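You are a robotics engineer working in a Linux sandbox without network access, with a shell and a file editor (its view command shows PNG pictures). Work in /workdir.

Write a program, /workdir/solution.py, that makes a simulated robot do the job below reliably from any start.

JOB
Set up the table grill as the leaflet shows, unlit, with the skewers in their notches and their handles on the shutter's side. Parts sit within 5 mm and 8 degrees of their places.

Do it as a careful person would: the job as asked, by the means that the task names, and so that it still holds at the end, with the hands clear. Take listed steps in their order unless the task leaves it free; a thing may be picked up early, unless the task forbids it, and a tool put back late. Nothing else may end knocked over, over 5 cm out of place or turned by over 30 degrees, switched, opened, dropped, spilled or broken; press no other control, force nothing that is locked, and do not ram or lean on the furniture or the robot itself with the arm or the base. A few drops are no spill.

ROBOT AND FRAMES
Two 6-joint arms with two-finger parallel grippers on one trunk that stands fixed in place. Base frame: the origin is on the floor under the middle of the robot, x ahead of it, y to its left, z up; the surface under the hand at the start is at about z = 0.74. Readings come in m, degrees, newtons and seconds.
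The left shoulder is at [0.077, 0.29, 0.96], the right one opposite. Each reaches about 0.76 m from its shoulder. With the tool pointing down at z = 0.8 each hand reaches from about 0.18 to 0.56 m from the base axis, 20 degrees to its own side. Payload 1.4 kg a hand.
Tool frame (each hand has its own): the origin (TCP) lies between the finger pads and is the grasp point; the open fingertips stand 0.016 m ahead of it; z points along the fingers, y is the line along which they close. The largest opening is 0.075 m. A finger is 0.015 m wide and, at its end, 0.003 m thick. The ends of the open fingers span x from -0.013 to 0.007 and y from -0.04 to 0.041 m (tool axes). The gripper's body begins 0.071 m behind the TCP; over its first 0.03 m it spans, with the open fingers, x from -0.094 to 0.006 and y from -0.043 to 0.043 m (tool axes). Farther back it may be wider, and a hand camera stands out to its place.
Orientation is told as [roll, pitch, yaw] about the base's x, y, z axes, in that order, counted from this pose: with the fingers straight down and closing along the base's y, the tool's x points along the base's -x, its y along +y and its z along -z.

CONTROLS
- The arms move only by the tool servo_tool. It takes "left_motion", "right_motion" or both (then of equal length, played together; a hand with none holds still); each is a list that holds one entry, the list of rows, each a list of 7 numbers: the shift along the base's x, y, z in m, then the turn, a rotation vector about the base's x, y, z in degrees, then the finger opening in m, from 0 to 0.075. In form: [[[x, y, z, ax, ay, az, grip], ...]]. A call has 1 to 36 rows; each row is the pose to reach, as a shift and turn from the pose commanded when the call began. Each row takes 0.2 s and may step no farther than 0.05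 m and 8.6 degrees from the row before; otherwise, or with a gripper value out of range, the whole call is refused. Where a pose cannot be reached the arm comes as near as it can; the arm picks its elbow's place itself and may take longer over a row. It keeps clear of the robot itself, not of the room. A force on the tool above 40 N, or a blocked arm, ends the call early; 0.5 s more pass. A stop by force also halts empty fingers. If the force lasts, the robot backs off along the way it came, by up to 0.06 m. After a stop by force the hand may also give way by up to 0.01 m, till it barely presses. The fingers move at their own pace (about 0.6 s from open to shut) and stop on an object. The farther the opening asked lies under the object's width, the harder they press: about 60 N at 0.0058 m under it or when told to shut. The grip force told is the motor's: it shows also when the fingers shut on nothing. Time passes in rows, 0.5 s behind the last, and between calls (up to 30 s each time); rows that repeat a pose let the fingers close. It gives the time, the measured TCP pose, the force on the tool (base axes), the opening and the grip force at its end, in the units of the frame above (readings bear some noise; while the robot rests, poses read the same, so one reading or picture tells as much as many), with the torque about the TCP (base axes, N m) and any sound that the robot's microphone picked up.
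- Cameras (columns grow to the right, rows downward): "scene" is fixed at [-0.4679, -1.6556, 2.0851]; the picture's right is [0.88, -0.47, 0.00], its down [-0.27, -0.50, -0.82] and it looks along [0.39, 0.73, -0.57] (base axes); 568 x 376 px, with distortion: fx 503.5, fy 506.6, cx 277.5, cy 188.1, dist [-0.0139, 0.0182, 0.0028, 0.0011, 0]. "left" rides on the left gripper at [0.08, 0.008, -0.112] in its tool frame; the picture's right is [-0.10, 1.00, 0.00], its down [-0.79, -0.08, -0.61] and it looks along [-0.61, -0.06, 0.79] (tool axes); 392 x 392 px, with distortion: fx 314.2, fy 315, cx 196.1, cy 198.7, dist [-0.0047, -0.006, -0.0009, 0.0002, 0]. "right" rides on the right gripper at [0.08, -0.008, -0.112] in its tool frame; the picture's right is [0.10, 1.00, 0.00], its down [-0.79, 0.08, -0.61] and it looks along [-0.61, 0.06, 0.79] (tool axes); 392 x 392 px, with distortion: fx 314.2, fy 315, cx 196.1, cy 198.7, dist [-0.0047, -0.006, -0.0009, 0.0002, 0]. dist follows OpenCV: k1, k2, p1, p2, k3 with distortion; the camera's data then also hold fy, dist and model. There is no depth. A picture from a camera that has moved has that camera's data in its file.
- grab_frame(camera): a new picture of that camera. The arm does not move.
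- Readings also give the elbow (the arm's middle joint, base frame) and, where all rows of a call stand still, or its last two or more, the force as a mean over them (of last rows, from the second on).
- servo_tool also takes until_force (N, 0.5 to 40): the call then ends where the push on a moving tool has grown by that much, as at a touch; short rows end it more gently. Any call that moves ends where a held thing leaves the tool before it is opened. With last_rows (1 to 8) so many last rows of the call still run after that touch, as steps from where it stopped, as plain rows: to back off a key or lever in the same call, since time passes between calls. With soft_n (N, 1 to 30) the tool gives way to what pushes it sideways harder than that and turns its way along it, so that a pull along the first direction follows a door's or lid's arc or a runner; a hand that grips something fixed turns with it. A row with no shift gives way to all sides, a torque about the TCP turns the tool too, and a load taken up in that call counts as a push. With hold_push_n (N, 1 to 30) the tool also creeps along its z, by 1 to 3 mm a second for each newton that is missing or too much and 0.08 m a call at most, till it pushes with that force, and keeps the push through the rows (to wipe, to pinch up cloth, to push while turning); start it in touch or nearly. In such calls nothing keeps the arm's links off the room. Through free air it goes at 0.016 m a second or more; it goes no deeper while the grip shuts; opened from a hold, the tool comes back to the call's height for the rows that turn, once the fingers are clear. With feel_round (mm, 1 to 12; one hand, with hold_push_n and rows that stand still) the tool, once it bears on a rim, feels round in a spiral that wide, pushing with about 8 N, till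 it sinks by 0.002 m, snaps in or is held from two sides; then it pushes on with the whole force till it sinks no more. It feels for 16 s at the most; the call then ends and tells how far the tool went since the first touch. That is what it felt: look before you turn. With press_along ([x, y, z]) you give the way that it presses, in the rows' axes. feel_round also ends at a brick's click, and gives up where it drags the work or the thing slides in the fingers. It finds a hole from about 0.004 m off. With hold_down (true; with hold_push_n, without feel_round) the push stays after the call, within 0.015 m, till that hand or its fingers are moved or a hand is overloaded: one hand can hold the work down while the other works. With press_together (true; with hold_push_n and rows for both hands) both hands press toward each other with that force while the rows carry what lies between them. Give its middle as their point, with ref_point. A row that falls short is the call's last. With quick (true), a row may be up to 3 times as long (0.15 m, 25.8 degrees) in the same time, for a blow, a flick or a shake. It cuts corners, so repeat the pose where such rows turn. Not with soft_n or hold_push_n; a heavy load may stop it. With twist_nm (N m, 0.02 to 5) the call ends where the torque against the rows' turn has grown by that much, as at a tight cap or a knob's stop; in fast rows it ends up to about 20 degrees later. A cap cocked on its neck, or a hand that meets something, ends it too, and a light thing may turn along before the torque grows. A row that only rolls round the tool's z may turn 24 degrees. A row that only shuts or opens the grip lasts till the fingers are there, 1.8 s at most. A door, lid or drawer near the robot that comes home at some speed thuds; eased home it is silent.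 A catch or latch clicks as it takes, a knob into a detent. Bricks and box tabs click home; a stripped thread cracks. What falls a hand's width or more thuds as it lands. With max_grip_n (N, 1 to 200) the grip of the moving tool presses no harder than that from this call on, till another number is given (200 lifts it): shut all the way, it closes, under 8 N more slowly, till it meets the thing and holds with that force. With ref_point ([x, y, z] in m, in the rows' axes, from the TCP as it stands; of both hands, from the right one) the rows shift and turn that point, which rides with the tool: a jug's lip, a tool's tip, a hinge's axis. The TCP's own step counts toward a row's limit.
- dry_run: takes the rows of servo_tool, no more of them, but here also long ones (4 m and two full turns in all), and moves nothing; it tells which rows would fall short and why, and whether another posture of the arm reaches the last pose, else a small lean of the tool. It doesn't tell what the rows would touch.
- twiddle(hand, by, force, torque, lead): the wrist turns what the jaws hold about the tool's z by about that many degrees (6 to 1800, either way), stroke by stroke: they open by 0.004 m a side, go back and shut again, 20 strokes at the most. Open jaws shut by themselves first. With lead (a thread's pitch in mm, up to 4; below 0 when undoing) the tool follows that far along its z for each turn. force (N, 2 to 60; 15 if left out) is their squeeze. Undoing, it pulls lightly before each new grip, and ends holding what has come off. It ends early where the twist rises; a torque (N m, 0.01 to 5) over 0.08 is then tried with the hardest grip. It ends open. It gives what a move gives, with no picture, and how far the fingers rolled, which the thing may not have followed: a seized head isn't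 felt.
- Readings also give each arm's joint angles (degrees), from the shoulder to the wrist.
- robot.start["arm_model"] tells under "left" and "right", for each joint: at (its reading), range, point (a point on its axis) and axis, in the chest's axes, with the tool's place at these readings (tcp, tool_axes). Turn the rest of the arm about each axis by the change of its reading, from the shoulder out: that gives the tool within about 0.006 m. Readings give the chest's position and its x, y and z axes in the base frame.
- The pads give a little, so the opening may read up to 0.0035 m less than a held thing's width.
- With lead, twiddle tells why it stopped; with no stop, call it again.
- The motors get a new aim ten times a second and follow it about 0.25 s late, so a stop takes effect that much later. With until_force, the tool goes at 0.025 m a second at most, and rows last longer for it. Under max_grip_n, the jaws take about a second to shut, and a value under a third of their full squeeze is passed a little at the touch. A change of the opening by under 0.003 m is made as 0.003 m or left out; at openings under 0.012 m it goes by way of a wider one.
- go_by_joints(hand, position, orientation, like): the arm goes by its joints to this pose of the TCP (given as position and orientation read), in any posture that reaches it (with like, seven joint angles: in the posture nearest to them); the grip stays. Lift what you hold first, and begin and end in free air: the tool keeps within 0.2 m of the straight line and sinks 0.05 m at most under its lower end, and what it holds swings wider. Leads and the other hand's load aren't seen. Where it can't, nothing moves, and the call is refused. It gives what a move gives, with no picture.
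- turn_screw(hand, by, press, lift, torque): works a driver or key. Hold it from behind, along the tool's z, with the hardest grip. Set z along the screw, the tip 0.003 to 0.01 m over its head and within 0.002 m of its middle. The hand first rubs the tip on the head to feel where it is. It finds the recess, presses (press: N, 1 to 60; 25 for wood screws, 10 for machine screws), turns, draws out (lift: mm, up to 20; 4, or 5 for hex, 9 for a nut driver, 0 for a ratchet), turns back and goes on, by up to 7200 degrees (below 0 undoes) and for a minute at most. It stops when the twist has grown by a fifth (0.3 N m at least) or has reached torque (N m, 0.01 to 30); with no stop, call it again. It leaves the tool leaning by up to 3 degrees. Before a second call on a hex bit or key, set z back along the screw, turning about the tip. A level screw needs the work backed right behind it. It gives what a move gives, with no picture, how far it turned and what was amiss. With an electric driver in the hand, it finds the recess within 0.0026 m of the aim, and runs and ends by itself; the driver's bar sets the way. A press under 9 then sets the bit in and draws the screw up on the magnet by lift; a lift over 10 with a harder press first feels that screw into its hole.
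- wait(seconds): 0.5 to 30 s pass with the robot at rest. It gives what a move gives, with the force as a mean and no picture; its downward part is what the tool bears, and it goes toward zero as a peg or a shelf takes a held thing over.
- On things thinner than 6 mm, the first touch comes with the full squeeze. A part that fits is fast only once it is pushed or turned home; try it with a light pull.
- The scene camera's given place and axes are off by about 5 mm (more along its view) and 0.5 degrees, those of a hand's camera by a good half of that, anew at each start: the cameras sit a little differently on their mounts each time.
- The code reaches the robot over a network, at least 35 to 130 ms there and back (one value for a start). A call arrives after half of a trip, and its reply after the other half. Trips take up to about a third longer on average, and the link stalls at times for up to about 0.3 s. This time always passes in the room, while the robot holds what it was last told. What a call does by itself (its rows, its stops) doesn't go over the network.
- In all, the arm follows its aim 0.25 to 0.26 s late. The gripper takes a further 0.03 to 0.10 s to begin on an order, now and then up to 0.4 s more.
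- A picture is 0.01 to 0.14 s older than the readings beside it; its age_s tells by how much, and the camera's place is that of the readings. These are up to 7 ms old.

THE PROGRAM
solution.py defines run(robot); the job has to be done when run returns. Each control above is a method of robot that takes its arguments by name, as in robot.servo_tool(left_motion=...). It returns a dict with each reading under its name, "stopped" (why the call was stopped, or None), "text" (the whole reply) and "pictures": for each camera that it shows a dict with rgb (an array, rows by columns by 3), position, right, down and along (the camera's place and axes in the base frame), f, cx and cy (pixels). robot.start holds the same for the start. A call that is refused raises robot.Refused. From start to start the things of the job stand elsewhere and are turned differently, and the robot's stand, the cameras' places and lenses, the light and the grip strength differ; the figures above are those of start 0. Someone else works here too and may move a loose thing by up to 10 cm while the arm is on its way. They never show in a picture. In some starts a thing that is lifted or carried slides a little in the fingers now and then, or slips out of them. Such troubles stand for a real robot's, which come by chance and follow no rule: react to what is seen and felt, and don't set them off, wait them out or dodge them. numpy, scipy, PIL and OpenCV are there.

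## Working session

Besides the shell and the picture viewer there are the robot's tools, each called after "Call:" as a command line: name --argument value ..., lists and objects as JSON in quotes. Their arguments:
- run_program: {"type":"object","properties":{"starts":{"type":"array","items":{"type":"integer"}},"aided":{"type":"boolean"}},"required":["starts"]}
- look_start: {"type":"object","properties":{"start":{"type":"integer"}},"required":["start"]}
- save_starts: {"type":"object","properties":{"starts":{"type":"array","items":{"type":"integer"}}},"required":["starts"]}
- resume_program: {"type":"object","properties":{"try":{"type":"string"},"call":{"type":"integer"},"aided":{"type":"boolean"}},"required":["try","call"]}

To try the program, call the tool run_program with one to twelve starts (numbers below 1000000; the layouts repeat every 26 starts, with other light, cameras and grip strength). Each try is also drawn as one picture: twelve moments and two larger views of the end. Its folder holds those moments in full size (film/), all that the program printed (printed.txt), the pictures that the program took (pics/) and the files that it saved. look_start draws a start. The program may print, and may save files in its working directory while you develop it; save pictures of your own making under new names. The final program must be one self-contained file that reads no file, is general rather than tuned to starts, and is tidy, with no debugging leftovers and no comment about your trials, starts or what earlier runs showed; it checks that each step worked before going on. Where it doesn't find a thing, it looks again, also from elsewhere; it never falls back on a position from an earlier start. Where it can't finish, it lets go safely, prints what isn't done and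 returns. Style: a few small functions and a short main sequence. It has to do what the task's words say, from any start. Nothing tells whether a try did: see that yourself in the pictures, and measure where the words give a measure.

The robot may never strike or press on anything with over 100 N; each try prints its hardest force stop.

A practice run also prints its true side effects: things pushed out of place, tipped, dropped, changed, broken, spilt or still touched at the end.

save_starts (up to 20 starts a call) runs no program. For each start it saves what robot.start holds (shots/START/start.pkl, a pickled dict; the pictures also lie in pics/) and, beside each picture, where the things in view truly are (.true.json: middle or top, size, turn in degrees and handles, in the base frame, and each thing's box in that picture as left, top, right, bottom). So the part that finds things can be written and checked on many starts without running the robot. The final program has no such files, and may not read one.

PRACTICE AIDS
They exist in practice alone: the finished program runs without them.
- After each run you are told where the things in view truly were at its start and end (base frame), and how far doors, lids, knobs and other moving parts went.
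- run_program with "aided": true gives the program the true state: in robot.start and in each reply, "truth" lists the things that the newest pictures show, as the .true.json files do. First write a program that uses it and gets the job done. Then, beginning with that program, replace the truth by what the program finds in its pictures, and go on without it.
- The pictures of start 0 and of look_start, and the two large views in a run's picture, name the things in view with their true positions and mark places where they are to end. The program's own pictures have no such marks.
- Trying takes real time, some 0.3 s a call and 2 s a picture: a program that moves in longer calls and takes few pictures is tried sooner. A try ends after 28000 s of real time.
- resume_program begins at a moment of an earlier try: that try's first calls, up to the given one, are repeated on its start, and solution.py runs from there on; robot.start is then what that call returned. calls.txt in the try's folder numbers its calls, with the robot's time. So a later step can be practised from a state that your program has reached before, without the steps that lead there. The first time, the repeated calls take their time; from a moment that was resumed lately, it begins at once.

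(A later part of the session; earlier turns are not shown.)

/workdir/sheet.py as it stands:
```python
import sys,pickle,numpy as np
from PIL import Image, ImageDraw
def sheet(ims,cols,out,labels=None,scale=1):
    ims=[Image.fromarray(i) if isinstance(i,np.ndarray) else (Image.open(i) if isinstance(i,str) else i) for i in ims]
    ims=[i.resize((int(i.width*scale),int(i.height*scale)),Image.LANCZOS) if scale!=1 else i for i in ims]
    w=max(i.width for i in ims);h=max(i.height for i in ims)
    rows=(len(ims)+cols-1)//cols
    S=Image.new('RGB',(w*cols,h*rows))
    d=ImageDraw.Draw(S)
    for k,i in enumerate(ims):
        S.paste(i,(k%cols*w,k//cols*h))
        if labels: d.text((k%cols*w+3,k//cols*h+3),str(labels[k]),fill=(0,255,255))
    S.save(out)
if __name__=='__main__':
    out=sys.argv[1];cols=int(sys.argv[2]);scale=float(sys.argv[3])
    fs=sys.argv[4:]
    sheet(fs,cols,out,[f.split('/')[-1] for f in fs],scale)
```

```bash
cd /workdir && ls && wc -l src/*.py && ls -d tries/* 2>/dev/null | tail -8; cat lg.py; cat ov.py; cat x_dbg.py; cat x_main.py
```

```text
build.py
c1.py
c2.py
c3.py
cam.py
cases
ch.py
ch2.py
ch3.py
ch4.py
ch5.py
ch6.py
ch7.py
core.py
cs.py
drawlay.py
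ds.py
e1.py
e2.py
e3.py
ed.py
en.py
f1.py
f2.py
far.py
far2.py
far3.py
far4.py
far5.py
far6.py
g1.py
g2.pkl
g2.py
g3.pkl
g3.py
g4.pkl
g4.py
hl.py
hs.py
j1.py
j2.py
kin.py
l1.py
l2.py
l3.py
lay.py
layouts.pkl
lg.py
lib0.py
mklay.py
mv.py
ov.py
p1.py
p2.pkl
p2.py
pg.py
pics
plot.py
replay.py
rk1.py
rk2.py
rk3.py
rk4.py
ro1.py
rp.py
rpl.py
runs
sheet.py
shots
sk1.py
sk2.py
sk3.py
sk4.py
sk5.py
solution.py
src
st1.py
st2.py
st3.py
st4.py
st5.py
start0
t1.py
t10.py
t11.py
t12.py
t13.py
t14.py
t15.py
t16.py
t16s.py
t2.py
t3.py
t4.py
t5.py
t6.py
t7.py
t8.py
t9.py
truth.py
u1.py
u2.py
u3.py
u4.py
u5.py
view
x_dbg.py
x_fric.py
x_main.py
x_survey.py
x_tow.py
  305 src/a_geo.py
  184 src/b_see.py
  217 src/c_arm.py
   91 src/d_plan.py
  101 src/e_find.py
  174 src/f_bench.py
  148 src/g_grip.py
  268 src/h_hand.py
  183 src/i_slide.py
  102 src/j_main.py
 1773 total
import sys,glob,re
run=glob.glob('/workdir/runs/%03d_start%s'%(int(sys.argv[1]),sys.argv[2]))[0]
for l in open(run+'/log.txt'):
    m=re.match(r'\[(\d+)\]',l)
    if m and any(int(a.split('-')[0])<=int(m[1])<=int(a.split('-')[-1]) for a in sys.argv[3:]) and 'TEXT stopped' not in l:
        l=re.sub(r' +',' ',l.rstrip());l=re.sub(r' rot \[.*?\]','',l).replace('vs truth','T').replace('miss(base) ','').replace('[ ','[')
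        print(l[:150])
import sys,glob,os
from sheet import sheet
run=glob.glob('/workdir/runs/%03d_start%s'%(int(sys.argv[1]),sys.argv[2]))[0]
scale=float(os.environ.get('S',0.55));fs=[];lb=[]
for a in sys.argv[3:]:
    raw=a.endswith('r');a=a.rstrip('r');lo,hi=(a.split('-')*2)[:2]
    for n in range(int(lo),int(hi)+1):
        f=glob.glob('%s/ov/%03d.jpg'%(run,n)) if not raw else []
        f=f if not raw else glob.glob('%s/pics/%03d_[lr]*.png'%(run,n))
        if f:fs.append(f[0]);lb.append(n)
from PIL import Image
s=int(784*scale)
sheet([Image.open(f).resize((s,s),Image.LANCZOS) for f in fs],min(len(fs),max(1,1600//s)),'/workdir/view/a.png',lb)
# ---- debugging harness (not part of the final program)
import pickle,time,os,traceback,sys
from PIL import Image,ImageDraw
np.set_printoptions(precision=1,suppress=True,linewidth=200)
KIND={'ash pan':'pan','fire grate':'grate','charcoal stick':'charcoal','vent shutter':'shutter','skewer rail':'rail','chicken skewer':'chicken','leek skewer':'leek','clay table grill':'grill','shutter holder':'holder','skewer platter':'platter'}
class D: n=0;truth=[];bench=None;t0=time.time();c0=time.process_time();f=None;last=None;rec=[]
def log(*a):
    D.f=D.f or open('log.txt','w');print('[%d]'%D.n,*a,file=D.f,flush=True)
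class Spy:
    def __init__(s,r):s.r=r;s.start=r.start;s.Refused=r.Refused
    def __getattr__(s,k):
        def f(**a):
            r=getattr(s.r,k)(**a);D.n+=1;D.last=r
            D.rec.append((a,{q:v for q,v in r.items() if q not in('pictures','text')}))
            if k=='grab_frame':
                D.truth=r.get('truth',[])
                for t in D.truth:
                    if KIND.get(t['name'])=='grill':D.G=shift(*t['centre'])@turn(Z,t['yaw']*DEG)@shift(0,5.45*MM,-.05)
            if r.get('stopped'):log('STOPPED',r['stopped'])
            for l in r.get('text','').split('\n'):
                if any(w in l for w in('sound','thud','click','heard')):log('TEXT',l[:200])
            return r
        return f
D.G=None
def s6(T):v=untwist(T)/six(1,1);return '(%.1f %.1f %.1f|%.1f %.1f %.1f)'%tuple(v)
def overlay(shot,thing):
    if not hasattr(shot,'im'):shot.im=Image.fromarray(shot.picture['rgb']).resize((784,784),Image.BICUBIC);shot.n=D.n
    b=D.bench;s=shot.sight(thing,[b.grill]+b.things if b and b.grill else []);px=project(shot.picture,apply(s.pose,s.points))
    d=ImageDraw.Draw(shot.im)
    for u,v in px*2+0.5:d.rectangle((u-.5,v-.5,u+.5,v+.5),fill=(0,255,0) if thing.kind!='grill' else (255,0,255))
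    os.makedirs('ov',exist_ok=True);shot.im.save('ov/%03d.jpg'%shot.n,quality=88)
    return len(px)
def true_of(th):
    """the nearest true thing of that kind: its middle in the true grill's frame, and its record"""
    b=D.bench
    if D.G is None or not b.grill:return None
    m=apply(inv(b.grill.pose),th.middle[None])[0]
    tr=[(apply(inv(D.G),np.array([t['centre']]))[0],t) for t in D.truth if KIND.get(t['name'])==th.kind]
    return min(tr,key=lambda p:norm(p[0]-m)) if tr else None
def err(th):
    t=true_of(th)
    if t is None:return ''
    if th.kind=='grill':return (th.pose-D.G)[:3,3]*1000
    return '%s tilt %d'%((apply(inv(D.bench.grill.pose),th.middle[None])[0]-t[0])*1000,t[1]['tilt'])
def off_place(p,t):
    k=KIND[t['name']];d,pl=min(((p-apply(pl,SHAPES[k].middle[None])[0],pl) for kk,pl in STEPS if kk==k),key=lambda d:norm(d[0]))
    if k=='grate':d=d+pl[:3,3]*(1.5/57.5,0,0)
    return d*1000,(t['yaw']-np.arctan2(D.G[Y,X],D.G[X,X])/DEG+90)%180-90,t['tilt']
def truly(th):
    t=true_of(th)
    return '' if t is None else 'TRUE %s yaw %.0f tilt %.0f'%off_place(*t)
_fit=fit
def fit(*a):
    r=_fit(*a);D.shares.append(r[2]);return r
D.shares=[]
_locate=Shot.locate
def locate(shot,thing,others=(),least=0.5,*a,**k):
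    before=inv(shot.eye)@thing.pose;D.shares=[]
    share=_locate(shot,thing,others,least,*a,**k)
    if thing.kind!='hand':
        n=overlay(shot,thing);after=inv(shot.eye)@thing.pose
        log('  loc',shot.arm.side[0],thing.kind,'/'.join('%.2f'%s+'*'*int(s==share and len(D.shares)>1) for s in D.shares),n,'moved',s6(inv(before)@after),'vs truth',err(thing))
    return share
Shot.locate=locate
_fwl=fit_with_leeway
def fit_with_leeway(sights,*a):
    D.shares=[];D.sights=sights;return _fwl(sights,*a)
_inspect=inspect
def inspect(bench,arm,part):
    try:_inspect(bench,arm,part)
    finally:
        for s in D.sights:
            if s.shape is part.shape:overlay(s.view,part)
        log('  inspected',part.kind,'/'.join('%.2f'%s for s in D.shares),'err',err(part),truly(part))
_let_go=let_go
def let_go(bench,arm,place,opening,rise):
    part=arm.held;log('  before release',truly(part))
    if D.G is not None and part.kind=='charcoal':
        arm.set_grip(opening);arm.robot.grab_frame(camera=arm.side);log('  opened',truly(part))
    return _let_go(bench,arm,place,opening,rise)
def verdict(robot):
    """true offsets of what shows at the end"""
    seen={}
    for c in('scene','left','right'):
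        robot.grab_frame(camera=c)
        for t in D.truth:seen[t['name'],tuple(t['centre'])]=t
    out=[]
    for t in seen.values():
        if KIND.get(t['name']) in dict(STEPS):
            d,yaw,tilt=off_place(apply(inv(D.G),np.array([t['centre']]))[0],t);log('END',KIND[t['name']],d,'yaw %.0f tilt %.0f'%(yaw,tilt))
            out.append('%s %.1f'%(KIND[t['name']][:4],norm(d))+(' %d/%d'%(yaw,tilt) if max(abs(yaw),tilt)>4 else ''))
    print(len(out),'seen;',', '.join(sorted(o for o in out if float(o.split()[1])>3 or '/' in o)))
def traced(owner,name,after=None):
    f=getattr(owner,name) if owner else globals()[name]
    def g(*a,**k):
        t=time.process_time()
        try:r=f(*a,**k)
        except Trouble as e:
            if not getattr(e,'told',0):log('TROUBLE in',name,':',e);e.told=1
            raise
        if after:after(r,time.process_time()-t,*a,**k)
        return r
    if owner:setattr(owner,name,g)
    else:globals()[name]=g
traced(Arm,'move',lambda r,t,arm,*a,**k:log('  move miss(base)',(arm.pose-a[-1])[:3,3]*1000,'rot',untwist(inv(a[-1])@arm.pose)[3:]/DEG,'F',arm.force))
traced(Arm,'set_grip',lambda r,t,arm,w,**k:log('  grip %.1f -> %.1f'%(w*1000,arm.width*1000)))
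traced(Bench,'go',lambda r,t,b,arm,j:log('  go',arm.side[0],j/DEG,'miss',(arm.joints-j)/DEG,'%.1fs'%t))
traced(None,'cheapest',lambda r,t,*a,**k:log('  cheapest %.1f %.1fs'%(r[0],t)))
traced(Bench,'find_things',lambda r,t,b:log('things',Counter(t.kind for t in b.things),'%.0fs'%t))
_init=Bench.__init__
def init(b,robot):D.bench=b;_init(b,robot)
Bench.__init__=init
_stroke=stroke
def stroke(bench,arm,part,goals):
    _stroke(bench,arm,part,goals);log('  pushed ->',s6(part.pose),'err',err(part),'rail',s6(inv(arm.pose)@arm.held.pose))
def checkpoint(extra=None):
    b=D.bench;rs=[a.robot for a in b.arms]
    for a in b.arms:a.robot=None
    ids={id(o):i for i,o in enumerate(b.arms+[b.grill]+b.things)}
    def fr(f):return (f.slots,f.base,ids.get(id(f.carrier)))
    st=dict(site=b.site,n=D.n,v=BELIEF.values,s=BELIEF.spread,rng=RNG.bit_generator.state,extra=extra,things=[(t.kind,fr(t)) for t in [b.grill]+b.things],
        arms=[dict(camera=fr(a.camera),held=ids.get(id(a.held)),**{k:getattr(a,k) for k in('joints','grip','width','reading','lens')}) for a in b.arms])
    os.makedirs('ck',exist_ok=True);pickle.dump(st,open('ck/%d.pkl'%D.n,'wb'))
    for a,r in zip(b.arms,rs):a.robot=r
    log('CHECKPOINT',extra,'cpu %.0f wall %.0f'%(time.process_time()-D.c0,time.time()-D.t0))
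def restore(st,robot):
    b=Bench.__new__(Bench);D.bench=b;D.n=st['n']
    if robot is not None:robot.start=dict(robot.start,pictures={s:a['lens'] for s,a in zip(('left','right'),st['arms'])})
    b.arms=[Arm(robot,s) for s in('left','right')];b.failed_grips=[];b.site=st.get('site')
    T=[Thing(k,np.eye(4),LYING) for k,_ in st['things']];b.grill,b.things=T[0],T[1:];objs=b.arms+T
    def fr(f,v):f.slots,f.base,f.carrier=v[0],v[1],None if v[2] is None else objs[v[2]]
    for t,(_,v) in zip(T,st['things']):fr(t,v)
    for a,s in zip(b.arms,st['arms']):
        fr(a.camera,s['camera']);a.held=None if s['held'] is None else objs[s['held']]
        for k in('joints','grip','width','reading','lens'):setattr(a,k,s[k])
    BELIEF.values,BELIEF.spread=st['v'],st['s'];RNG.bit_generator.state=st['rng']
    return b
_run,_advance=run,advance
def advance(bench,steps):
    checkpoint(len(steps));D.carries=getattr(D,'carries',0)+1;_advance(bench,steps)
_print=print
def print(*a,**k):
    if a and a[0]=='Setback:':
        e=a[1];log('FAILED',e);_print(D.n,str(e)[:60])
        if not isinstance(e,Trouble):log(traceback.format_exc())
        D.noway=getattr(D,'noway',0)+('no way to handle' in str(e))
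        if D.noway>=2:raise KeyError('gave up')
    else:_print(*a,**k)
def run(robot):
    robot=Spy(robot)
    try:
        try:_run(robot)
        except KeyError as e:
            if 'gave up' not in str(e):raise
            finish(D.bench)
        print('left',len(pending(D.bench)),'carries',D.carries)
        if D.G is not None:verdict(robot)
    except Exception:
        log(traceback.format_exc());print(traceback.format_exc().splitlines()[-1])
    pickle.dump(D.rec,open('rec.pkl','wb'))
```

```bash
cd /workdir && cat src/f_bench.py src/g_grip.py
```

```text
# ---------------------------------------------------------------- the robot at its work place

PARKED = np.array([0, -25, 95, 84, 0, 0]) * DEG
KIT = ['leaflet', 'platter', 'holder', 'pan'] + 2 * ['grate', 'rail', 'leek'] + 3 * ['chicken'] + 4 * ['charcoal']
LYING = six((5, 5, 0.3), (0.3, 0.3, 5))  # the doubt about a thing on the table whose place is known roughly
# How closely each kind comes to rest at its place.
RESTING = {
    'shutter': six((0.9, 0.8, 0.3), (1.5, 0.3, 0.8)),
    'pan': six((1.5, 1.5, 0.3), (0.3, 0.3, 0.7)),
    'grate': six((1.5, 1, 0.3), (0.3, 0.3, 1)),
    'charcoal': six((3, 3, 0.4), (4, 0.7, 3)),
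    'rail': six((2, 0.5, 0.3), (2, 0.2, 0.3)),
    'chicken': six((2, 1, 0.5), (5, 0.4, 0.7)),
}
RESTING['leek'] = RESTING['chicken']


class Bench:
    """Both arms and all the things that they have found."""

    def __init__(self, robot):
        self.arms = [Arm(robot, side) for side in ('left', 'right')]
        self.grill, self.site, self.things, self.failed_grips = None, None, [], []
        for arm in self.arms:
            arm.find_fingertips(arm.lens)

    def obstacles(self, arm, without=None):
        fixed = [(SHAPES['trunk'], np.eye(4)), (SHAPES['shoulders'], np.eye(4))]
        fixed += [(SHAPES['hand'], other.pose_for(BELIEF.values, PARKED)) for other in self.arms if other is not arm]
        if not self.grill:
            return fixed + [(SHAPES['unknown'], np.eye(4))]
        site = self.grill.pose if self.site is None else self.site
        fixed += [(SHAPES['grill'], self.grill.pose), (SHAPES['beyond'], site)] + [(SHAPES['unsurveyed'], site)] * (not self.things)
        return fixed + [(thing.shape, thing.pose) for thing in self.things if thing not in (without, arm.held)]

    def screens(self):
        """What hides the table from the cameras."""
        return [(SHAPES['trunk'].boxes, shift(0.012)), (self.grill.shape.bounds[None], self.grill.pose)]

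    def nearest_arm(self, thing):
        return min(self.arms, key=lambda arm: norm(thing.middle - arm.foot.base[:3, 3]))

    def go(self, arm, joints):
        """Takes an arm to these joint angles, once the other one is out of the way."""
        for other in self.arms:
            if other is not arm and norm(other.joints - PARKED) > 0.1:
                other.play(route(other, PARKED, self.obstacles(other)))
        arm.play(route(arm, joints, self.obstacles(arm)), 0.7 if arm.held else 1.0)

    def best_look(self, arm, tools, worth):
        """A shot from that one of the tool's poses which is worth most; None if none is worth anything."""
        joints = arm.joints_for(tools[arm.slack(tools) > 3 * DEG][:350])
        joints = joints[arm_room(arm, joints, self.obstacles(arm)) > 0.022]
        if len(joints):
            ranks = worth(arm.pose_for(BELIEF.values, joints)) * np.exp(-0.06 * norm(joints - arm.joints, axis=1))
            if ranks.max() > 0:
                self.go(arm, joints[ranks.argmax()])
                return arm.look()

    def look_at(self, arm, thing, distances=(0.15, 0.33), near=None, unlike=()):
        """A telling shot of a thing: from close to the tool's pose near, if given, and from other sides than unlike."""
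        if near is None:
            tools = viewpoints(thing.middle + RNG.normal(size=(50, 3)) * (0.02, 0.02, 0), *distances)
        else:
            moves = RNG.uniform((-1, -1, 0, -1, -1, -1), 1, (350, 6)) * six((90, 90, 100), 20) * RNG.uniform(size=(350, 1))
            tools = shift(*near[:3, 3]) @ twist(moves) @ shift(*-near[:3, 3]) @ near
        screens = [(SHAPES['trunk'].boxes, np.eye(4))] + [(other.shape.cores, other.pose) for other in [self.grill]
                                                          if other is not thing]

        def worth(tools):
            away = 0 if near is None else norm(untwist(inv(near) @ tools) / six(200, 60), axis=1)
            eyes = (tools @ inv(arm.pose) @ arm.camera.pose)[:, :3, 3]
            apart = np.prod([np.minimum(norm(eyes - shot.eye[:3, 3], axis=1), 0.13) for shot in unlike], 0)
            return precision(arm, tools, thing, screens) * np.exp(-away) * apart
        shot = self.best_look(arm, tools, worth)
        if not shot:
            raise Trouble('no way to look at the %s' % thing.kind)
        return shot

    def sight(self, shot, thing, pose=None):
        return shot.sight(thing, [self.grill] + self.things, pose)

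    def locate(self, shot, thing, least=0.5, leeways=()):
        return shot.locate(thing, [self.grill] + self.things, least, leeways) >= least

    def check_grill(self, shot):
        """Refines the grill's place and the arm's calibration; tells whether the shot agrees with them."""
        count = len(self.sight(shot, self.grill).points)
        return count < 60 or self.locate(shot, self.grill, 0.6, [LYING] * (count > 200)) or count < 200

    def find_grill(self):
        """Makes sure of the grill's place; searches for it if it is not there."""
        arm = max(self.arms, key=lambda arm: norm(arm.joints - PARKED))
        if self.grill and any(self.locate(self.look_at(arm, self.grill, (0.25, 0.45)), self.grill, 0.68, [LYING]) for _ in range(2)):
            return
        known, self.grill = self.grill, None
        grill = known or Thing('grill', np.eye(4), LYING)
        for attempt in range(12):
            arm = self.arms[attempt % 3 == 1]
            spot = np.array([(0.5, 0.1, 0.82), (0.5, -0.05, 0.82), (0.42, 0.35, 0.82)][attempt % 3])
            area = spot + RNG.normal(size=(60, 3)) * (0.06, 0.1, 0)
            shot = self.best_look(arm, viewpoints(spot + RNG.normal(size=(50, 3)) * 0.03, 0.27, 0.42), lambda tools: np.sqrt(
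                in_sight(arm, tools, area, [])).mean(1) * (abs(tools[:, Y, 3]) < 0.34))
            if shot and self.recognise_grill(shot, grill):
                self.site = grill.pose if self.site is None else self.site
                return
        self.grill = known
        raise Trouble('the grill was not found')

    def recognise_grill(self, shot, grill):
        """Whether the shot shows the grill and closer looks bear it out."""
        spread = np.diag(six((20, 20, 12), (3, 3, 5)) ** 2)
        guesses = [(*fit([shot.sight(grill, pose=pose)], spread), pose) for _, pose in grill_guesses(shot)]
        move, _, share, pose = max(guesses, key=lambda guess: guess[2])
        pose, before = pose @ twist(move), (grill.base, BELIEF.values.copy(), BELIEF.spread.copy())
        grill.put(shift(*pose[:2, 3], TABLE) @ turn(Z, np.arctan2(pose[Y, X], pose[X, X])), six((50, 50, 0.1), (0.1, 0.1, 20)))
        if share >= 0.7 and len(shot.sight(grill).points) > 600 and shot.locate(grill, least=0.7, start=pose) >= 0.7:
            self.grill = grill
            if all(self.locate(self.look_at(shot.arm, grill, (0.22, 0.4)), grill, 0.68) for _ in range(2)):
                return True
        self.grill, (grill.base, BELIEF.values, BELIEF.spread) = None, before
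        return False

    def survey(self, wanted):
        """Looks over the whole work place until the wanted kinds of things are found there."""
        x, y = combinations(np.arange(-0.46, 0.41, 0.025), np.arange(-0.26, 0.29, 0.025))
        spots, shots = apply(self.site, np.c_[x, y, np.full(len(x), 0.01)])[(y < 0.21) | (x < -0.25)], []
        spots = spots[box_distance(apply(inv(self.grill.pose), spots), self.grill.shape.bounds[None])[:, 0] > 0.015]
        for enough in (0.55, 0.75, 0.9):
            seen = np.zeros(len(spots))
            for arm in sorted(self.arms, key=lambda arm: -norm(arm.joints - PARKED)):
                self.sweep(arm, spots, seen, enough, shots)
            found = detect(shots, self.site, wanted, self.screens())
            if len(found) == len(wanted):
                break
        return found, shots

    def sweep(self, arm, spots, seen, enough, shots):
        """Takes shots until the arm's side of the spots has been seen well enough."""
        mine = norm(spots - arm.foot.base[:3, 3], axis=1) < norm(spots - arm.foot.base[:3, 3] * (1, -1, 1), axis=1) + 0.04

        def gain(tools):
            return (in_sight(arm, tools, spots[mine], self.screens()).clip(0, enough) - seen[mine]).clip(0).sum(1) - 1.5
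        if not any(shot.arm is arm for shot in shots) and mine.sum() > 20:
            shots.append(self.look_at(arm, self.grill, (0.22, 0.45)))
            self.check_grill(shots[-1])
        for _ in range(10):
            open_spots = spots[mine & (seen < enough)]
            shot = len(open_spots) and self.best_look(arm, viewpoints(open_spots, 0.24, 0.44), gain)
            if not shot:
                return
            self.check_grill(shot)
            np.maximum(seen, in_sight(arm, arm.pose[None], spots, self.screens())[0], out=seen)
            shots.append(shot)

    def find_things(self):
        """Finds all that lies on the table, afresh."""
        kept = [thing for thing in self.things if thing.carrier is self.grill or thing.kind == 'leaflet']
        wanted = list((Counter(KIT) - Counter(thing.kind for thing in kept)).elements())
        found, shots = self.survey(wanted)
        self.things = kept
        for kind, pose, _ in found:
            if kind in SKEWERS and any(covers(*other[:2], pose[None, :3, 3]) for other in found if other[0] == 'platter'):
                pose = shift(z=4 * MM) @ pose
            self.things.append(Thing(kind, pose @ turn(X, -30 * DEG * (kind == 'leaflet')), LYING))
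        for thing in self.things:
            if thing not in kept and thing.kind != 'leaflet':
                self.locate(max(shots, key=lambda shot: len(shot.sight(thing, [self.grill]).points) / norm(
                    shot.eye[:3, 3] - thing.middle) ** 0.5), thing, 0.55)
        if not any(thing.kind == 'shutter' for thing in kept):
            self.things += [Thing('shutter', shift(z=4 * MM), RESTING['shutter'], thing) for thing in self.things
                            if thing.kind == 'holder']


# ---------------------------------------------------------------- choosing a grip

PAD = np.array([0.5, 0, 11]) * MM  # the spot on the fingers that is set on the part
# For each kind its grips: places along the part, height, roll and turn of the jaws, width between them, and a cost.
# The dearest are those for a part that has fallen over or is far away, and for a rail that serves as a rake.
GRIPS = {
    'shutter': [((0,), 41, 0, 0, 6, 0), ((0,), 36, 0, 90, 56, 4)],
    'pan': [((0,), 15, 0, 0, 5.4, 0), ((0,), 15, 0, 90, 36, 0.5)],
    'grate': [((0,), 16, 0, 0, 7.2, 0), ((0,), 16, 0, 90, 31, 0.5)],
    'charcoal': [((0,), 11, 0, 0, 25, 0), ((-24, 24), 11, 0, 0, 24, 0.6), ((-34, 34), 11, 0, 0, 22, 4)],
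    'rail': [((0,), 16, 0, 0, 9, 0.3), ((-22, 22), 18, 0, 0, 9, 0), ((-66, 66), 12, 0, 0, 9, 6), ((-110, 110), 12, 0, 0, 9, 9)],
    'chicken': [((0,), 11.5, 0, 0, 28, 0), ((-23, 25), 11.5, 0, 0, 28, 0.7), ((0,), 10.5, -90, 0, 22, 3),
                ((-92, -78), 10.5, 0, 0, 9, 6)],
}
GRIPS['leek'] = GRIPS['chicken']
ROUND = ('charcoal', *SKEWERS)  # leaning jaws right other parts as they shut; these stay as they lie
NEVER = 50  # the cost of what is not to be tried
BACK = 0.06  # how far before the grip the hand stops to look


Grips = namedtuple('Grips', 'spots holds widths costs awkward')


@lru_cache(maxsize=None)
def grips(kind):
    """Each grip's spot on the part, the tool's pose at that spot, the part's width there, and the grip's costs:
    at any rate, and for setting the part into the grill."""
    rows = [(x, z, roll, yaw + flip, lean, tilt, width, cost + (tilt / 40) ** 2 * (1 + (tilt < 0)) + (lean / 18) ** 2,
             (kind in SKEWERS) * (30 * (width < 25) + (max(abs(tilt) - 25, 0) / 10) ** 2 + (lean / 15) ** 2))
            for xs, z, roll, yaw, width, cost in GRIPS[kind] for x in xs for flip in (0, 180)
            for lean in (range(-40, 41, 10) if kind in ROUND else [0]) for tilt in range(-40, 56, 5)]
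    x, z, roll, yaw, lean, tilt, *rest = (np.array(rows) * (MM, MM, DEG, DEG, DEG, DEG, MM, 1, 1)).T
    return Grips(shift(x, 0, z) @ turn(X, roll) @ turn(Z, yaw), turn(X, lean) @ turn(Y, -tilt) @ DOWN @ shift(*-PAD), *rest)


@lru_cache(maxsize=None)
def releases(kind, in_grill):
    """Poses in which a part may be let go, seen from its place, and their costs."""
    if kind == 'shutter':
        lean, depth = np.array([(6, 14), (9, 12), (12, 9), (15, 7), (18, 5)]).T
        poses = shift(0, 4.7 * MM, (28.4 - depth) * MM) @ turn(X, lean * DEG) @ shift(y=-3 * MM)
        return poses, (lean / 12) ** 2
    if kind == 'rail' and in_grill:
        lean, depth = combinations(np.arange(-12, 25, 4), (7, 10))
        depth = np.minimum(depth, 70 / (abs(lean) + 1)) * MM
        poses = shift(z=13.4 * MM - depth / 2) @ turn(X, lean * DEG) @ shift(z=-depth / 2)
        return poses, (lean / 8) ** 2 + 0.7 * (depth < 8 * MM)
    most, ease = (32, 16) if kind in SKEWERS else (12, 9 if kind == 'charcoal' else 5)
    lean, drop = combinations(np.linspace(-most, most, 7 + 4 * (kind in SKEWERS)), np.array((1, 4, 8, 13, 20)) - 2 * (kind == 'charcoal'))
    shape = SHAPES[kind]
    poses = shift(y=-shape.middle[Z] * lean * DEG * (kind == 'charcoal')) @ shape.rolled(lean * DEG)  # it rolls back as it settles
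    sunk = 0 if kind in SKEWERS and in_grill else -shape.lowest(poses)
    return shift(z=drop * MM + sunk) @ poses, (lean / ease) ** 2 + (drop / 6) ** 2


class Stop:
    """The ways to have the hand at one end of a carry; in the table of their costs, rows are grips and columns variants.

    For rows and columns, ways gives the tool's poses, where it comes from, its openings and further costs.
    Reach and clearance are checked only for the ways that come into question.
    """

    def __init__(self, arm, part, pose, costs, ways, obstacles, wanted):
        self.arm, self.part, self.pose, self.ways, self.obstacles, self.wanted = arm, part, pose, ways, obstacles, wanted
        self.costs, self.checked, self.least = np.float32(costs), np.zeros(costs.shape, bool), costs.min(1)

    def best(self, grip):
        """The tool's pose, where it comes from and its opening, in the grip's cheapest variant."""
        return [values[0] for values in self.ways([grip], [self.costs[grip].argmin()])[:3]]

    def check(self, totals):
        """Whether the best way has been checked, given each grip's cost for the whole carry; if not, more ways are."""
        if self.checked[totals.argmin(), self.costs[totals.argmin()].argmin()]:
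            return True
        ranks = np.where(self.checked, np.inf, self.costs + np.float32(totals - self.least)[:, None]).ravel()
        count = min(48 + self.checked.sum() // 3, 1500, np.sum(~self.checked))
        batch = np.unravel_index(np.argpartition(ranks, count - 1)[:count], self.costs.shape)
        tools, approaches, openings, costs = self.ways(*batch)
        slack, room = self.arm.slack(tools) / DEG, np.full(count, self.wanted)
        for share in np.linspace(0, 1, 8) ** 2:
            good = np.flatnonzero((slack > 0) & (room > self.wanted - 5 * MM))
            poses = shift(*share * approaches[good].T) @ tools[good]
            room[good] = np.minimum(room[good], hand_room(poses, openings[good], self.obstacles) - (self.arm.slack(poses) < 0))
        lack = (self.wanted - room) / (5 * MM)
        self.costs[batch] += np.where((slack > 0) & (lack < 1), costs + (1 - slack / 8).clip(0) ** 2 + 4 * lack ** 2, NEVER)
        self.checked[batch], self.least = True, self.costs.min(1)
        return False


def pick_stop(bench, arm, part, pose):
    """Ways to take a part that lies at the pose, with jaws that may come askew or leaning."""
    spots, holds, widths, costs, _ = grips(part.kind)
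    leans, skews = ([0], range(-50, 51, 10)) if part.kind in ROUND else (range(-24, 25, 8), range(-20, 21, 10))
    cramped = part.kind == 'charcoal' and part.carrier is not None  # in the grill, a narrow or shallow grip may be the only one
    lean, skew, spare, short = combinations(leans, *[(skews, (8, 16), [0]), ((-10, 0, 10), (5, 8), (0, 4, 7))][cramped])
    slants, failed = turn(Z, skew * DEG) @ turn(X, lean * DEG), inv(np.reshape(bench.failed_grips, (-1, 1, 4, 4)))
    floor = part.shape.lowest(pose) + min(4 * MM, abs(pose[Z, :3]) @ part.shape.size / 5)  # how low the tips may go

    def ways(rows, columns):
        tools = pose @ spots[rows] @ slants[columns] @ holds[rows] @ shift(z=-short[columns] * MM)
        openings = (widths[rows] / np.cos(skew * DEG)[columns] + (spare + 0.4 * abs(skew))[columns] * MM).clip(0, OPEN)
        downward = np.stack(np.broadcast_arrays(5.5 * MM, openings / 2 + 2.5 * MM, TIP), -1) * abs(tools[:, Z, :3])
        rise = (floor - tools[:, Z, 3] + downward.sum(-1)).clip(0, np.minimum(widths[rows] / 5, 5 * MM + widths[rows] / 50))
        tools = shift(z=rise) @ tools
        alike = sum(np.exp(-norm(untwist(back @ tools) / six(25, 20), axis=-1) ** 2) for back in failed)
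        return tools, -BACK * tools[:, :3, Z], openings, (rise / (4 * MM)) ** 2 + 2 * alike
    costs = costs[:, None] + (lean / 12) ** 2 + (skew / 12) ** 2 + 0.3 * (spare < 16) + (spare < 8) + (short / 4) ** 2
    return Stop(arm, part, pose, costs, ways, bench.obstacles(arm, part) + [(Shape(part.shape.cores / MM), pose)], (5.5 - cramped) * MM)


def load_stop(bench, arm, part, place, poses, approaches, spares, costs):
    """Ways to bring a part to one of the poses: as it is held, or else in each of its grips."""
    if part is arm.held:
        holds, widths, extra = (inv(part.pose) @ arm.pose)[None], np.array([arm.width + 1.5 * MM]), np.zeros(1)
    else:
        spots, holds, widths, _, extra = grips(part.kind)
        holds, extra = spots @ holds, extra * (place[Z, 3] > TABLE + 0.01)

    def ways(rows, columns):
        return poses[columns] @ holds[rows], approaches[columns], widths[rows] + spares[columns], 0
    return Stop(arm, part, place, extra[:, None] + costs, ways, bench.obstacles(arm, part), 4 * MM)


def place_stop(bench, arm, part, place):
    """Ways to let a part go at a place."""
    poses, costs = releases(part.kind, place[Z, 3] > TABLE + 0.01)
    if part.kind not in SKEWERS:
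        poses, costs = np.vstack([poses, poses @ turn(Z, np.pi)]), np.r_[costs, costs]
    poses, spares = place @ np.vstack([poses, poses]), np.repeat((4, 10), len(poses)) * MM
    slant = {'shutter': 1, 'charcoal': 0.5}.get(part.kind, 0)
    rises = (slant * poses[:, :3, Z] + (0, 0, 1 - slant)) * np.maximum(TABLE + 0.115 - poses[:, Z, 3], 0.03)[:, None]
    return load_stop(bench, arm, part, place, poses, rises, spares, np.r_[costs + (2 if part.kind in SKEWERS else 0.4), costs])


def cheapest(plans, limit=NEVER):
    """The cheapest plan's cost, its first carry and the grip for that. A plan is a list of carries, a carry of stops."""
    while True:
        totals = [[sum(stop.least for stop in carry) for carry in plan] for plan in plans]
        costs = [sum(map(np.min, total)) + 4 * (len(total) - 1) for total in totals]
        best = np.argmin(costs)
        if costs[best] >= NEVER == limit:
            raise Trouble('no way to handle the %s' % plans[0][0][0].part.kind)
        if costs[best] >= limit:
            return np.inf, None, None
        if all([stop.check(total) for carry, total in zip(plans[best], totals[best]) for stop in carry]):
            return costs[best], plans[best][0], totals[best][0].argmin()
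```

```bash
cd /workdir && cat src/h_hand.py
```

```text
# ---------------------------------------------------------------- taking and placing

# The leaflet's steps: each part's kind and its place, seen from the grill.
STEPS = ([('shutter', shift(0, -70.2 * MM, 16.6 * MM)), ('pan', shift(0, 0, 20.5 * MM))]
         + [('grate', shift(x * MM, 0, 46 * MM)) for x in (-57.5, 57.5)]
         + [('charcoal', shift(x * MM, y * MM, 51.3 * MM)) for y in (23.5, -23.5) for x in (-56, 56)]
         + [('rail', shift(0, y * MM, 86.6 * MM)) for y in (43, -43)]
         + [(kind, shift(x * MM, 0.7 * MM, 95.6 * MM) @ turn(Z, 90 * DEG)) for kind, x in zip(3 * SKEWERS, range(-88, 89, 44))])
# How a part is fed into its guides, one corner first: the height of their mouth and how deep the corner dips; then,
# along x and y, the part's slant, how far it first keeps off the low side, and how far it is then pressed towards it.
GUIDES = {
    'shutter': (45, 4, (8, 0), (3, 0), (3.5, 0)),
    'pan': (46, 6, (3, 8), (4, 4), (6, 6)),
    'grate': (100, 6, (0, 7), (0, 4), (0, 5)),
    'rail': (100, 3.5, (0, 14), (0, 3.5), (0, 6.5)),
}
ASTRAY = six(4, 4), six(10, 10)  # how far a part may lie from where it was put
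SQUEEZE = {'chicken': 10, 'leek': 10, 'charcoal': 30}  # newtons; the other parts bear the full grip


def free_spots(bench, part, count):
    """Places in easy reach where a part may be set down for a new grip: on the table or, the pan, across the grill."""
    x, y, yaw = RNG.uniform((*WORK_PLACE[::2], -np.pi), (*WORK_PLACE[1::2], np.pi), (4000, 3)).T
    spots = bench.site @ shift(x, y) @ turn(Z, yaw)
    reach = np.min([norm(spots[:, :2, 3] - arm.foot.base[:2, 3], axis=1) for arm in bench.arms], 0)
    spots = spots[(reach < 0.54) & (spots[:, X, 3] > 0.26)]
    room = elbow_room(part.shape, spots, bench.obstacles(bench.arms[0], part))
    room *= apply(inv(bench.site) @ spots, part.shape.foot)[..., Y].min(1) > WORK_PLACE[2] + 0.03
    order = np.argsort(-room.clip(0, 0.022), kind='stable')
    rim = bench.grill.pose @ shift(np.array((-0.06, 0, 0.06)), 0, 0.1) @ turn(Z, 90 * DEG)
    return np.vstack([rim[:3 * (part.kind == 'pan')], spots[order[room[order] > 0.01]]])[:count]


def plan_carry(bench, parts, place):
    """The first carry of the best way to get one of the parts to the place, and the grip for it."""
    ends = {arm: place_stop(bench, arm, parts[0], place) for arm in bench.arms}
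    picks = [pick_stop(bench, arm, part, part.pose) for part in parts for arm in bench.arms]
    plans = [[(pick, ends[pick.arm])] for pick in picks]
    if cheapest(plans, 7)[0] > 7 and parts[0].kind != 'shutter':
        _, (easiest,), _ = cheapest([[(pick,)] for pick in picks])
        for spot in free_spots(bench, easiest.part, 12):
            firsts = [(pick, place_stop(bench, pick.arm, pick.part, spot)) for pick in picks if pick.part is easiest.part]
            seconds = [(pick_stop(bench, arm, easiest.part, spot), ends[arm]) for arm in bench.arms]
            plans += itertools.product(firsts, seconds)
    return cheapest(plans)[1:]


def lifted(tool, pose):
    """The tool's pose once it has lifted a part at this pose clear of the table or of the grill."""
    return shift(z=0.04 if pose[Z, 3] < TABLE + 0.01 else max(TABLE + 0.115 - pose[Z, 3], 0.04)) @ tool


def find_again(bench, shot, part, doubt):
    """Finds a part near where it was, unless the shot cannot show it. The shutter is told best by its holder."""
    was, thing = part.middle, part.carrier or part
    if len(bench.sight(shot, part).points) < 20:
        found = bench.check_grill(shot)
    elif thing is bench.grill:
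        found = bench.check_grill(shot) and bench.locate(shot, part)
    else:
        BELIEF.widen(thing.slots, doubt)
        found = bench.locate(shot, thing, 0.6, [3 * LYING]) and (thing is part or bench.locate(shot, part))
    if not found or norm(part.middle - was) > 0.02:
        raise Trouble('the %s is not where it was' % part.kind)


def reach_for(bench, pick, grip):
    """Brings the open hand before a part and looks closely; tells whether there is still room for the grip."""
    arm, part, doubt = pick.arm, pick.part, LYING / 2
    tool, _, opening = pick.best(grip)
    way = inv(pick.pose) @ tool @ shift(z=-np.array([0, 0.01, 0.025, BACK]))
    planned = hand_room(part.pose @ way, opening, bench.obstacles(arm)).min()
    if in_sight(arm, part.pose @ way[-1:], part.middle[None], [(bench.grill.shape.cores, bench.grill.pose)]) < 1.1:
        find_again(bench, bench.look_at(arm, part), part, doubt)
        doubt = LYING / 8
    arm.set_grip(opening)
    bench.go(arm, arm.joints_for(part.pose @ way[-1]))
    shot = arm.look()
    find_again(bench, shot, part, doubt)
    for other in bench.things:
        if other is not part and other.carrier is None and other.kind != 'leaflet' and hand_room(
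                tool[None], opening, [(other.shape, other.pose)])[0] < 0.015 and len(bench.sight(shot, other).points) > 50:
            bench.locate(shot, other, 0.7, [LYING])
    room = hand_room(part.pose @ way, opening, bench.obstacles(arm)).min()
    return room > min(planned - 0.5 * MM, 3.5 * MM) and arm.slack(part.pose @ way).min() > -DEG


def take(bench, pick, grip):
    """Grips the part before the hand and lifts it, unless its width shows that it has rolled on its side."""
    arm, part, grasp = pick.arm, pick.part, inv(pick.pose) @ pick.best(grip)[0]
    spot, hold, width, *_ = (table[grip] for table in grips(part.kind))
    bench.failed_grips.append(part.pose @ grasp)
    for back in (0.025, 0.008):
        if arm.move(part.pose @ grasp @ shift(z=-back)) > 8 * MM:
            raise Trouble('something is in the way to the %s' % part.kind)
        if back > 0.01:
            find_again(bench, arm.look(), part, LYING / 8)
    if arm.move(part.pose @ grasp) > 5 * MM:
        raise Trouble('the fingers did not get round the %s' % part.kind)
    pose, up = turn(Y, untwist(inv(arm.pose) @ part.pose @ grasp)[3 + Y]) @ inv(hold), lifted(arm.pose, part.pose)
    pose[:3, 3] = (inv(arm.pose) @ part.pose @ spot)[:3, 3] * (1, 0, 1)
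    opening = arm.grip
    arm.set_grip(0, max_grip_n=SQUEEZE.get(part.kind, 200))
    if part.kind in SKEWERS and not part.carrier and 16 * MM < arm.width < 22 * MM < 0.85 * width:
        arm.set_grip(opening)
        arm.move(arm.pose @ shift(z=-BACK))
        part.put(shift(z=3.5 * MM) @ part.pose @ part.shape.rolled(90 * DEG), LYING)
        return False
    if not 0.9 * width - 4 * MM < arm.width < width + 6 * MM:
        raise Trouble('the %s was not gripped well' % part.kind)
    arm.held, part.origin = part, part.pose
    part.put(pose @ inv(spot), six(0.3, 0.5) if part.kind in GUIDES else six(0.6, 1.5), arm)
    BELIEF.widen(part.slots, sliding(part, 1.5, 1.2))
    arm.move(up)
    bench.failed_grips.pop()
    return True


def pick_up(bench, plan):
    """Takes a part as planned, and plans again if a close look calls for it; returns the carry's stops and its grip."""
    for _ in range(4):
        (pick, end), grip = plan()
        if reach_for(bench, pick, grip) and take(bench, pick, grip):
            return pick, end, grip
    raise Trouble('no room to grip the %s' % pick.part.kind)


def sliding(part, millimetres, degrees):
    """The doubt about a held part that may slide and swivel between the pads; a round one may also roll and slew.

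    Its distance from the camera gets little of it: the camera can hardly tell that.
    """
    across, depth = part.base[Y, :3] ** 2, (SIGHT_LINE @ part.base[:3, :3]) ** 2
    return six((1.1 - across - depth) * millimetres, np.maximum(across, 0.5 * (part.kind in ROUND)) * degrees)


def look_with_load(bench, shot):
    """Finds how the held part lies between the pads, and where the grill is."""
    part = shot.arm.held
    bench.locate(shot, part, 0.5, [sliding(part, 3.5, 4), sliding(part, 7, 12)])
    if not bench.check_grill(shot):
        raise Trouble('the grill is not where it was')


def entry(part, release, sides, share):
    """The poses that feed a part into its guides, low towards the sides and with a share of its full slant."""
    mouth, dip, slant, off, press = (np.array(measure) * MM for measure in GUIDES[part.kind])
    up = np.r_[np.where(slant, share * sides * np.tan(slant / MM * DEG), release[:2, Z]), 1]
    slanted = release @ twist(np.r_[0, 0, 0, np.cross((0, 0, 1), up @ release[:3, :3])])
    slanted = shift(-0.1 * release[X, 3], 0, mouth - dip - apply(slanted, part.shape.foot)[:, Z].min()) @ slanted
    level = shift(-0.1 * release[X, 3], 0, max(mouth - dip - 2 * MM - apply(release, part.shape.foot)[:, Z].max(), 0)) @ release
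    off, press = np.multiply((-off, press), min(share, 1) * sides)
    return np.array([shift(*off, dip + 5 * MM) @ slanted, shift(*off) @ slanted, shift(*press) @ slanted, shift(*press) @ level])


def way_in(bench, arm, release):
    """The poses of the held part, seen from the grill, from just over its place to within its guides, if it has any."""
    part = arm.held
    if part.kind not in GUIDES or norm(release[:2, 3]) > 0.08 or release[Z, 3] > (GUIDES[part.kind][0] + 20) * MM:
        return [shift(z=5 * MM) @ release]

    def cost(choice):
        tools = bench.grill.pose @ entry(part, release, *choice) @ inv(part.pose) @ arm.pose
        room, slack = hand_room(tools, arm.width, bench.obstacles(arm)).min(), arm.slack(tools).min()
        return max(4 - room / MM, 0) ** 2 + 2 * max(2 - slack / DEG, 0) ** 2 + 12 * abs(choice[1] - 1) + RNG.uniform()
    choices = itertools.product(np.array([(1, 1), (1, -1), (-1, 1), (-1, -1)]), (1, 0.6, 0.2, 1.4, 1.8))
    choice = min(choices, key=cost)
    log('  entry', choice)
    return entry(part, release, *choice)


def lower(bench, arm, release, rise):
    """Takes the held part down to a pose seen from the grill; tells whether it got there."""
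    def aim(pose):
        return bench.grill.pose @ pose @ inv(arm.held.pose) @ arm.pose

    def miss(pose):
        return apply(inv(bench.grill.pose) @ arm.held.pose, arm.held.shape.foot) - apply(pose, arm.held.shape.foot)
    (first, *inside), way = way_in(bench, arm, release), rise @ bench.grill.pose[:3, :3] / rise[Z]
    bench.go(arm, arm.joints_for(aim(shift(*way * max(release[Z, 3] + rise[Z] - first[Z, 3], 0.025)) @ first)))
    arm.move(aim(shift(*way * 0.018) @ first))
    look_with_load(bench, arm.look())
    for height in (7 * MM, 0):
        if arm.move(aim(shift(*way * height) @ first)) > 8 * MM:
            return False
    if inside:
        arm.move(*map(aim, inside), pace=0.08, touch=True)
        log('  inside', miss(inside[-1]).mean(0) * 1000, 'top %.1f' % (miss(inside[-1])[:, Z].max() * 1000))
        if miss(inside[-1])[:, Z].mean() > 6 * MM:
            return False
    for pose in shift(z=np.arange(0, (inside or [first])[-1][Z, 3] - release[Z, 3] + 1e-6, 0.018)[::-1]) @ release:
        arm.move(aim(pose), pace=0.25, touch=True)
        if miss(pose)[:, Z].mean() > 6 * MM:
            return False
    BELIEF.widen(arm.held.slots, sliding(arm.held, 0.3, 2 * (arm.held.kind in SKEWERS)))
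    look_with_load(bench, arm.look())
    log('  bottom', arm.held.kind, miss(release).mean(0) * 1000, 'top %.1f' % (miss(release)[:, Z].max() * 1000))
    for _ in range(3):
        off = miss(release).mean(0) * (1, arm.held.kind not in GUIDES, 0)
        if arm.held.kind in ('rail', *ROUND) and 1.2 * MM < norm(off) < 6 * MM > miss(release)[:, Z].max():
            arm.aim = None
            arm.move(shift(*bench.grill.pose[:3, :3] @ -off) @ arm.pose)
            log('  nudged', miss(release).mean(0) * 1000)
    return miss(release)[:, Z].max() < 6 * MM and norm(miss(release).mean(0)[:2]) < (5 if inside else 2.5) * MM


def put(bench, arm, places, limit=NEVER):
    """Brings the held part to the handiest of the places and lets it go."""
    part, places = arm.held, inv(bench.grill.pose) @ places

    def plan():
        cost, (stop,), _ = cheapest([[(place_stop(bench, arm, part, place),)] for place in bench.grill.pose @ places])
        if cost > limit:
            raise Trouble('the %s lies awkwardly in the hand' % part.kind)
        return inv(bench.grill.pose) @ stop.pose, *stop.best(0)
    for _ in range(4):
        place, tool, rise, opening = plan()
        on_table = place[Z, 3] < 5 * MM
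        look_with_load(bench, arm.look() if on_table else bench.look_at(arm, bench.grill, near=shift(*rise) @ tool))
        place, tool, rise, opening = plan()
        release = inv(bench.grill.pose) @ tool @ inv(arm.pose) @ part.pose
        log('  release', s6(inv(place) @ release), 'opening %.0f' % (opening * 1000))
        if lower(bench, arm, release, rise):
            return let_go(bench, arm, place @ turn(Z, np.pi * (release[X, :2] @ place[X, :2] < 0)), opening, rise)
        arm.move(shift(*rise * min((TABLE + 0.125 - part.pose[Z, 3]) / rise[Z], 1)) @ arm.pose)
    raise Trouble('the %s does not go into its place' % part.kind)


def let_go(bench, arm, place, opening, rise):
    part, arm.held = arm.held, None
    if place[Z, 3] > 5 * MM:
        part.put(place, RESTING[part.kind], bench.grill)
    else:
        part.put(bench.grill.pose @ place, LYING)
    arm.set_grip(opening)
    arm.move(shift(*rise) @ arm.pose)
    arm.set_grip(OPEN if hand_room(arm.pose[None], OPEN, bench.obstacles(arm))[0] > 5 * MM else opening)


def inspect(bench, arm, part):
    """Finds where a part has come to rest in the grill, from more sides if that does not seem to be its place."""
    place, shots, sights = part.base, [], []
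    rolls = part.shape.rolled(np.array((-45, 45, 90)) * DEG) if part.kind in SKEWERS else ()
    for _ in range(4):
        shots.append(bench.look_at(arm, part, unlike=shots))
        if bench.check_grill(shots[-1]):
            sights.append(bench.sight(shots[-1], part, bench.grill.pose @ place))
            move, left, share, _ = fit_with_leeway(sights, np.diag(RESTING[part.kind] ** 2), ASTRAY, rolls)
            log('  inspect', part.kind, '%.2f' % share, s6(twist(move)))
            part.put(place @ twist(move), np.sqrt(np.diag(left)) + six(0.5, 0.3), bench.grill)
            if len(sights) > (part.kind in ROUND) and seated(part) and share > 0.85 - 0.1 * len(sights) or (
                    len(sights) >= 3 and share > 0.55):
                return
    bench.things.remove(part)
    raise Trouble('the %s is not where it was put' % part.kind)


def seated(part, places=STEPS):
    """Whether a part sits at one of the places that are meant for its kind."""
    if getattr(part.carrier, 'kind', None) != 'grill':
        return False
    poses = inv([place for kind, place in places if kind == part.kind]) @ inv(part.carrier.pose) @ part.pose
    along = poses[:, X, X] if part.kind in SKEWERS else abs(poses[:, X, X])
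    askew, tilt = (4, 5) if part.kind in GUIDES else (6, 30 if part.kind == 'charcoal' else 20)
    off = norm(apply(poses, part.shape.middle[None])[:, 0] - part.shape.middle, axis=1)
    return np.any((off < min(3.4 + 0.4 * part.corrections, 5) * MM) & (along > np.cos(askew * DEG)) & (poses[:, Z, Z] > np.cos(tilt * DEG)))
```

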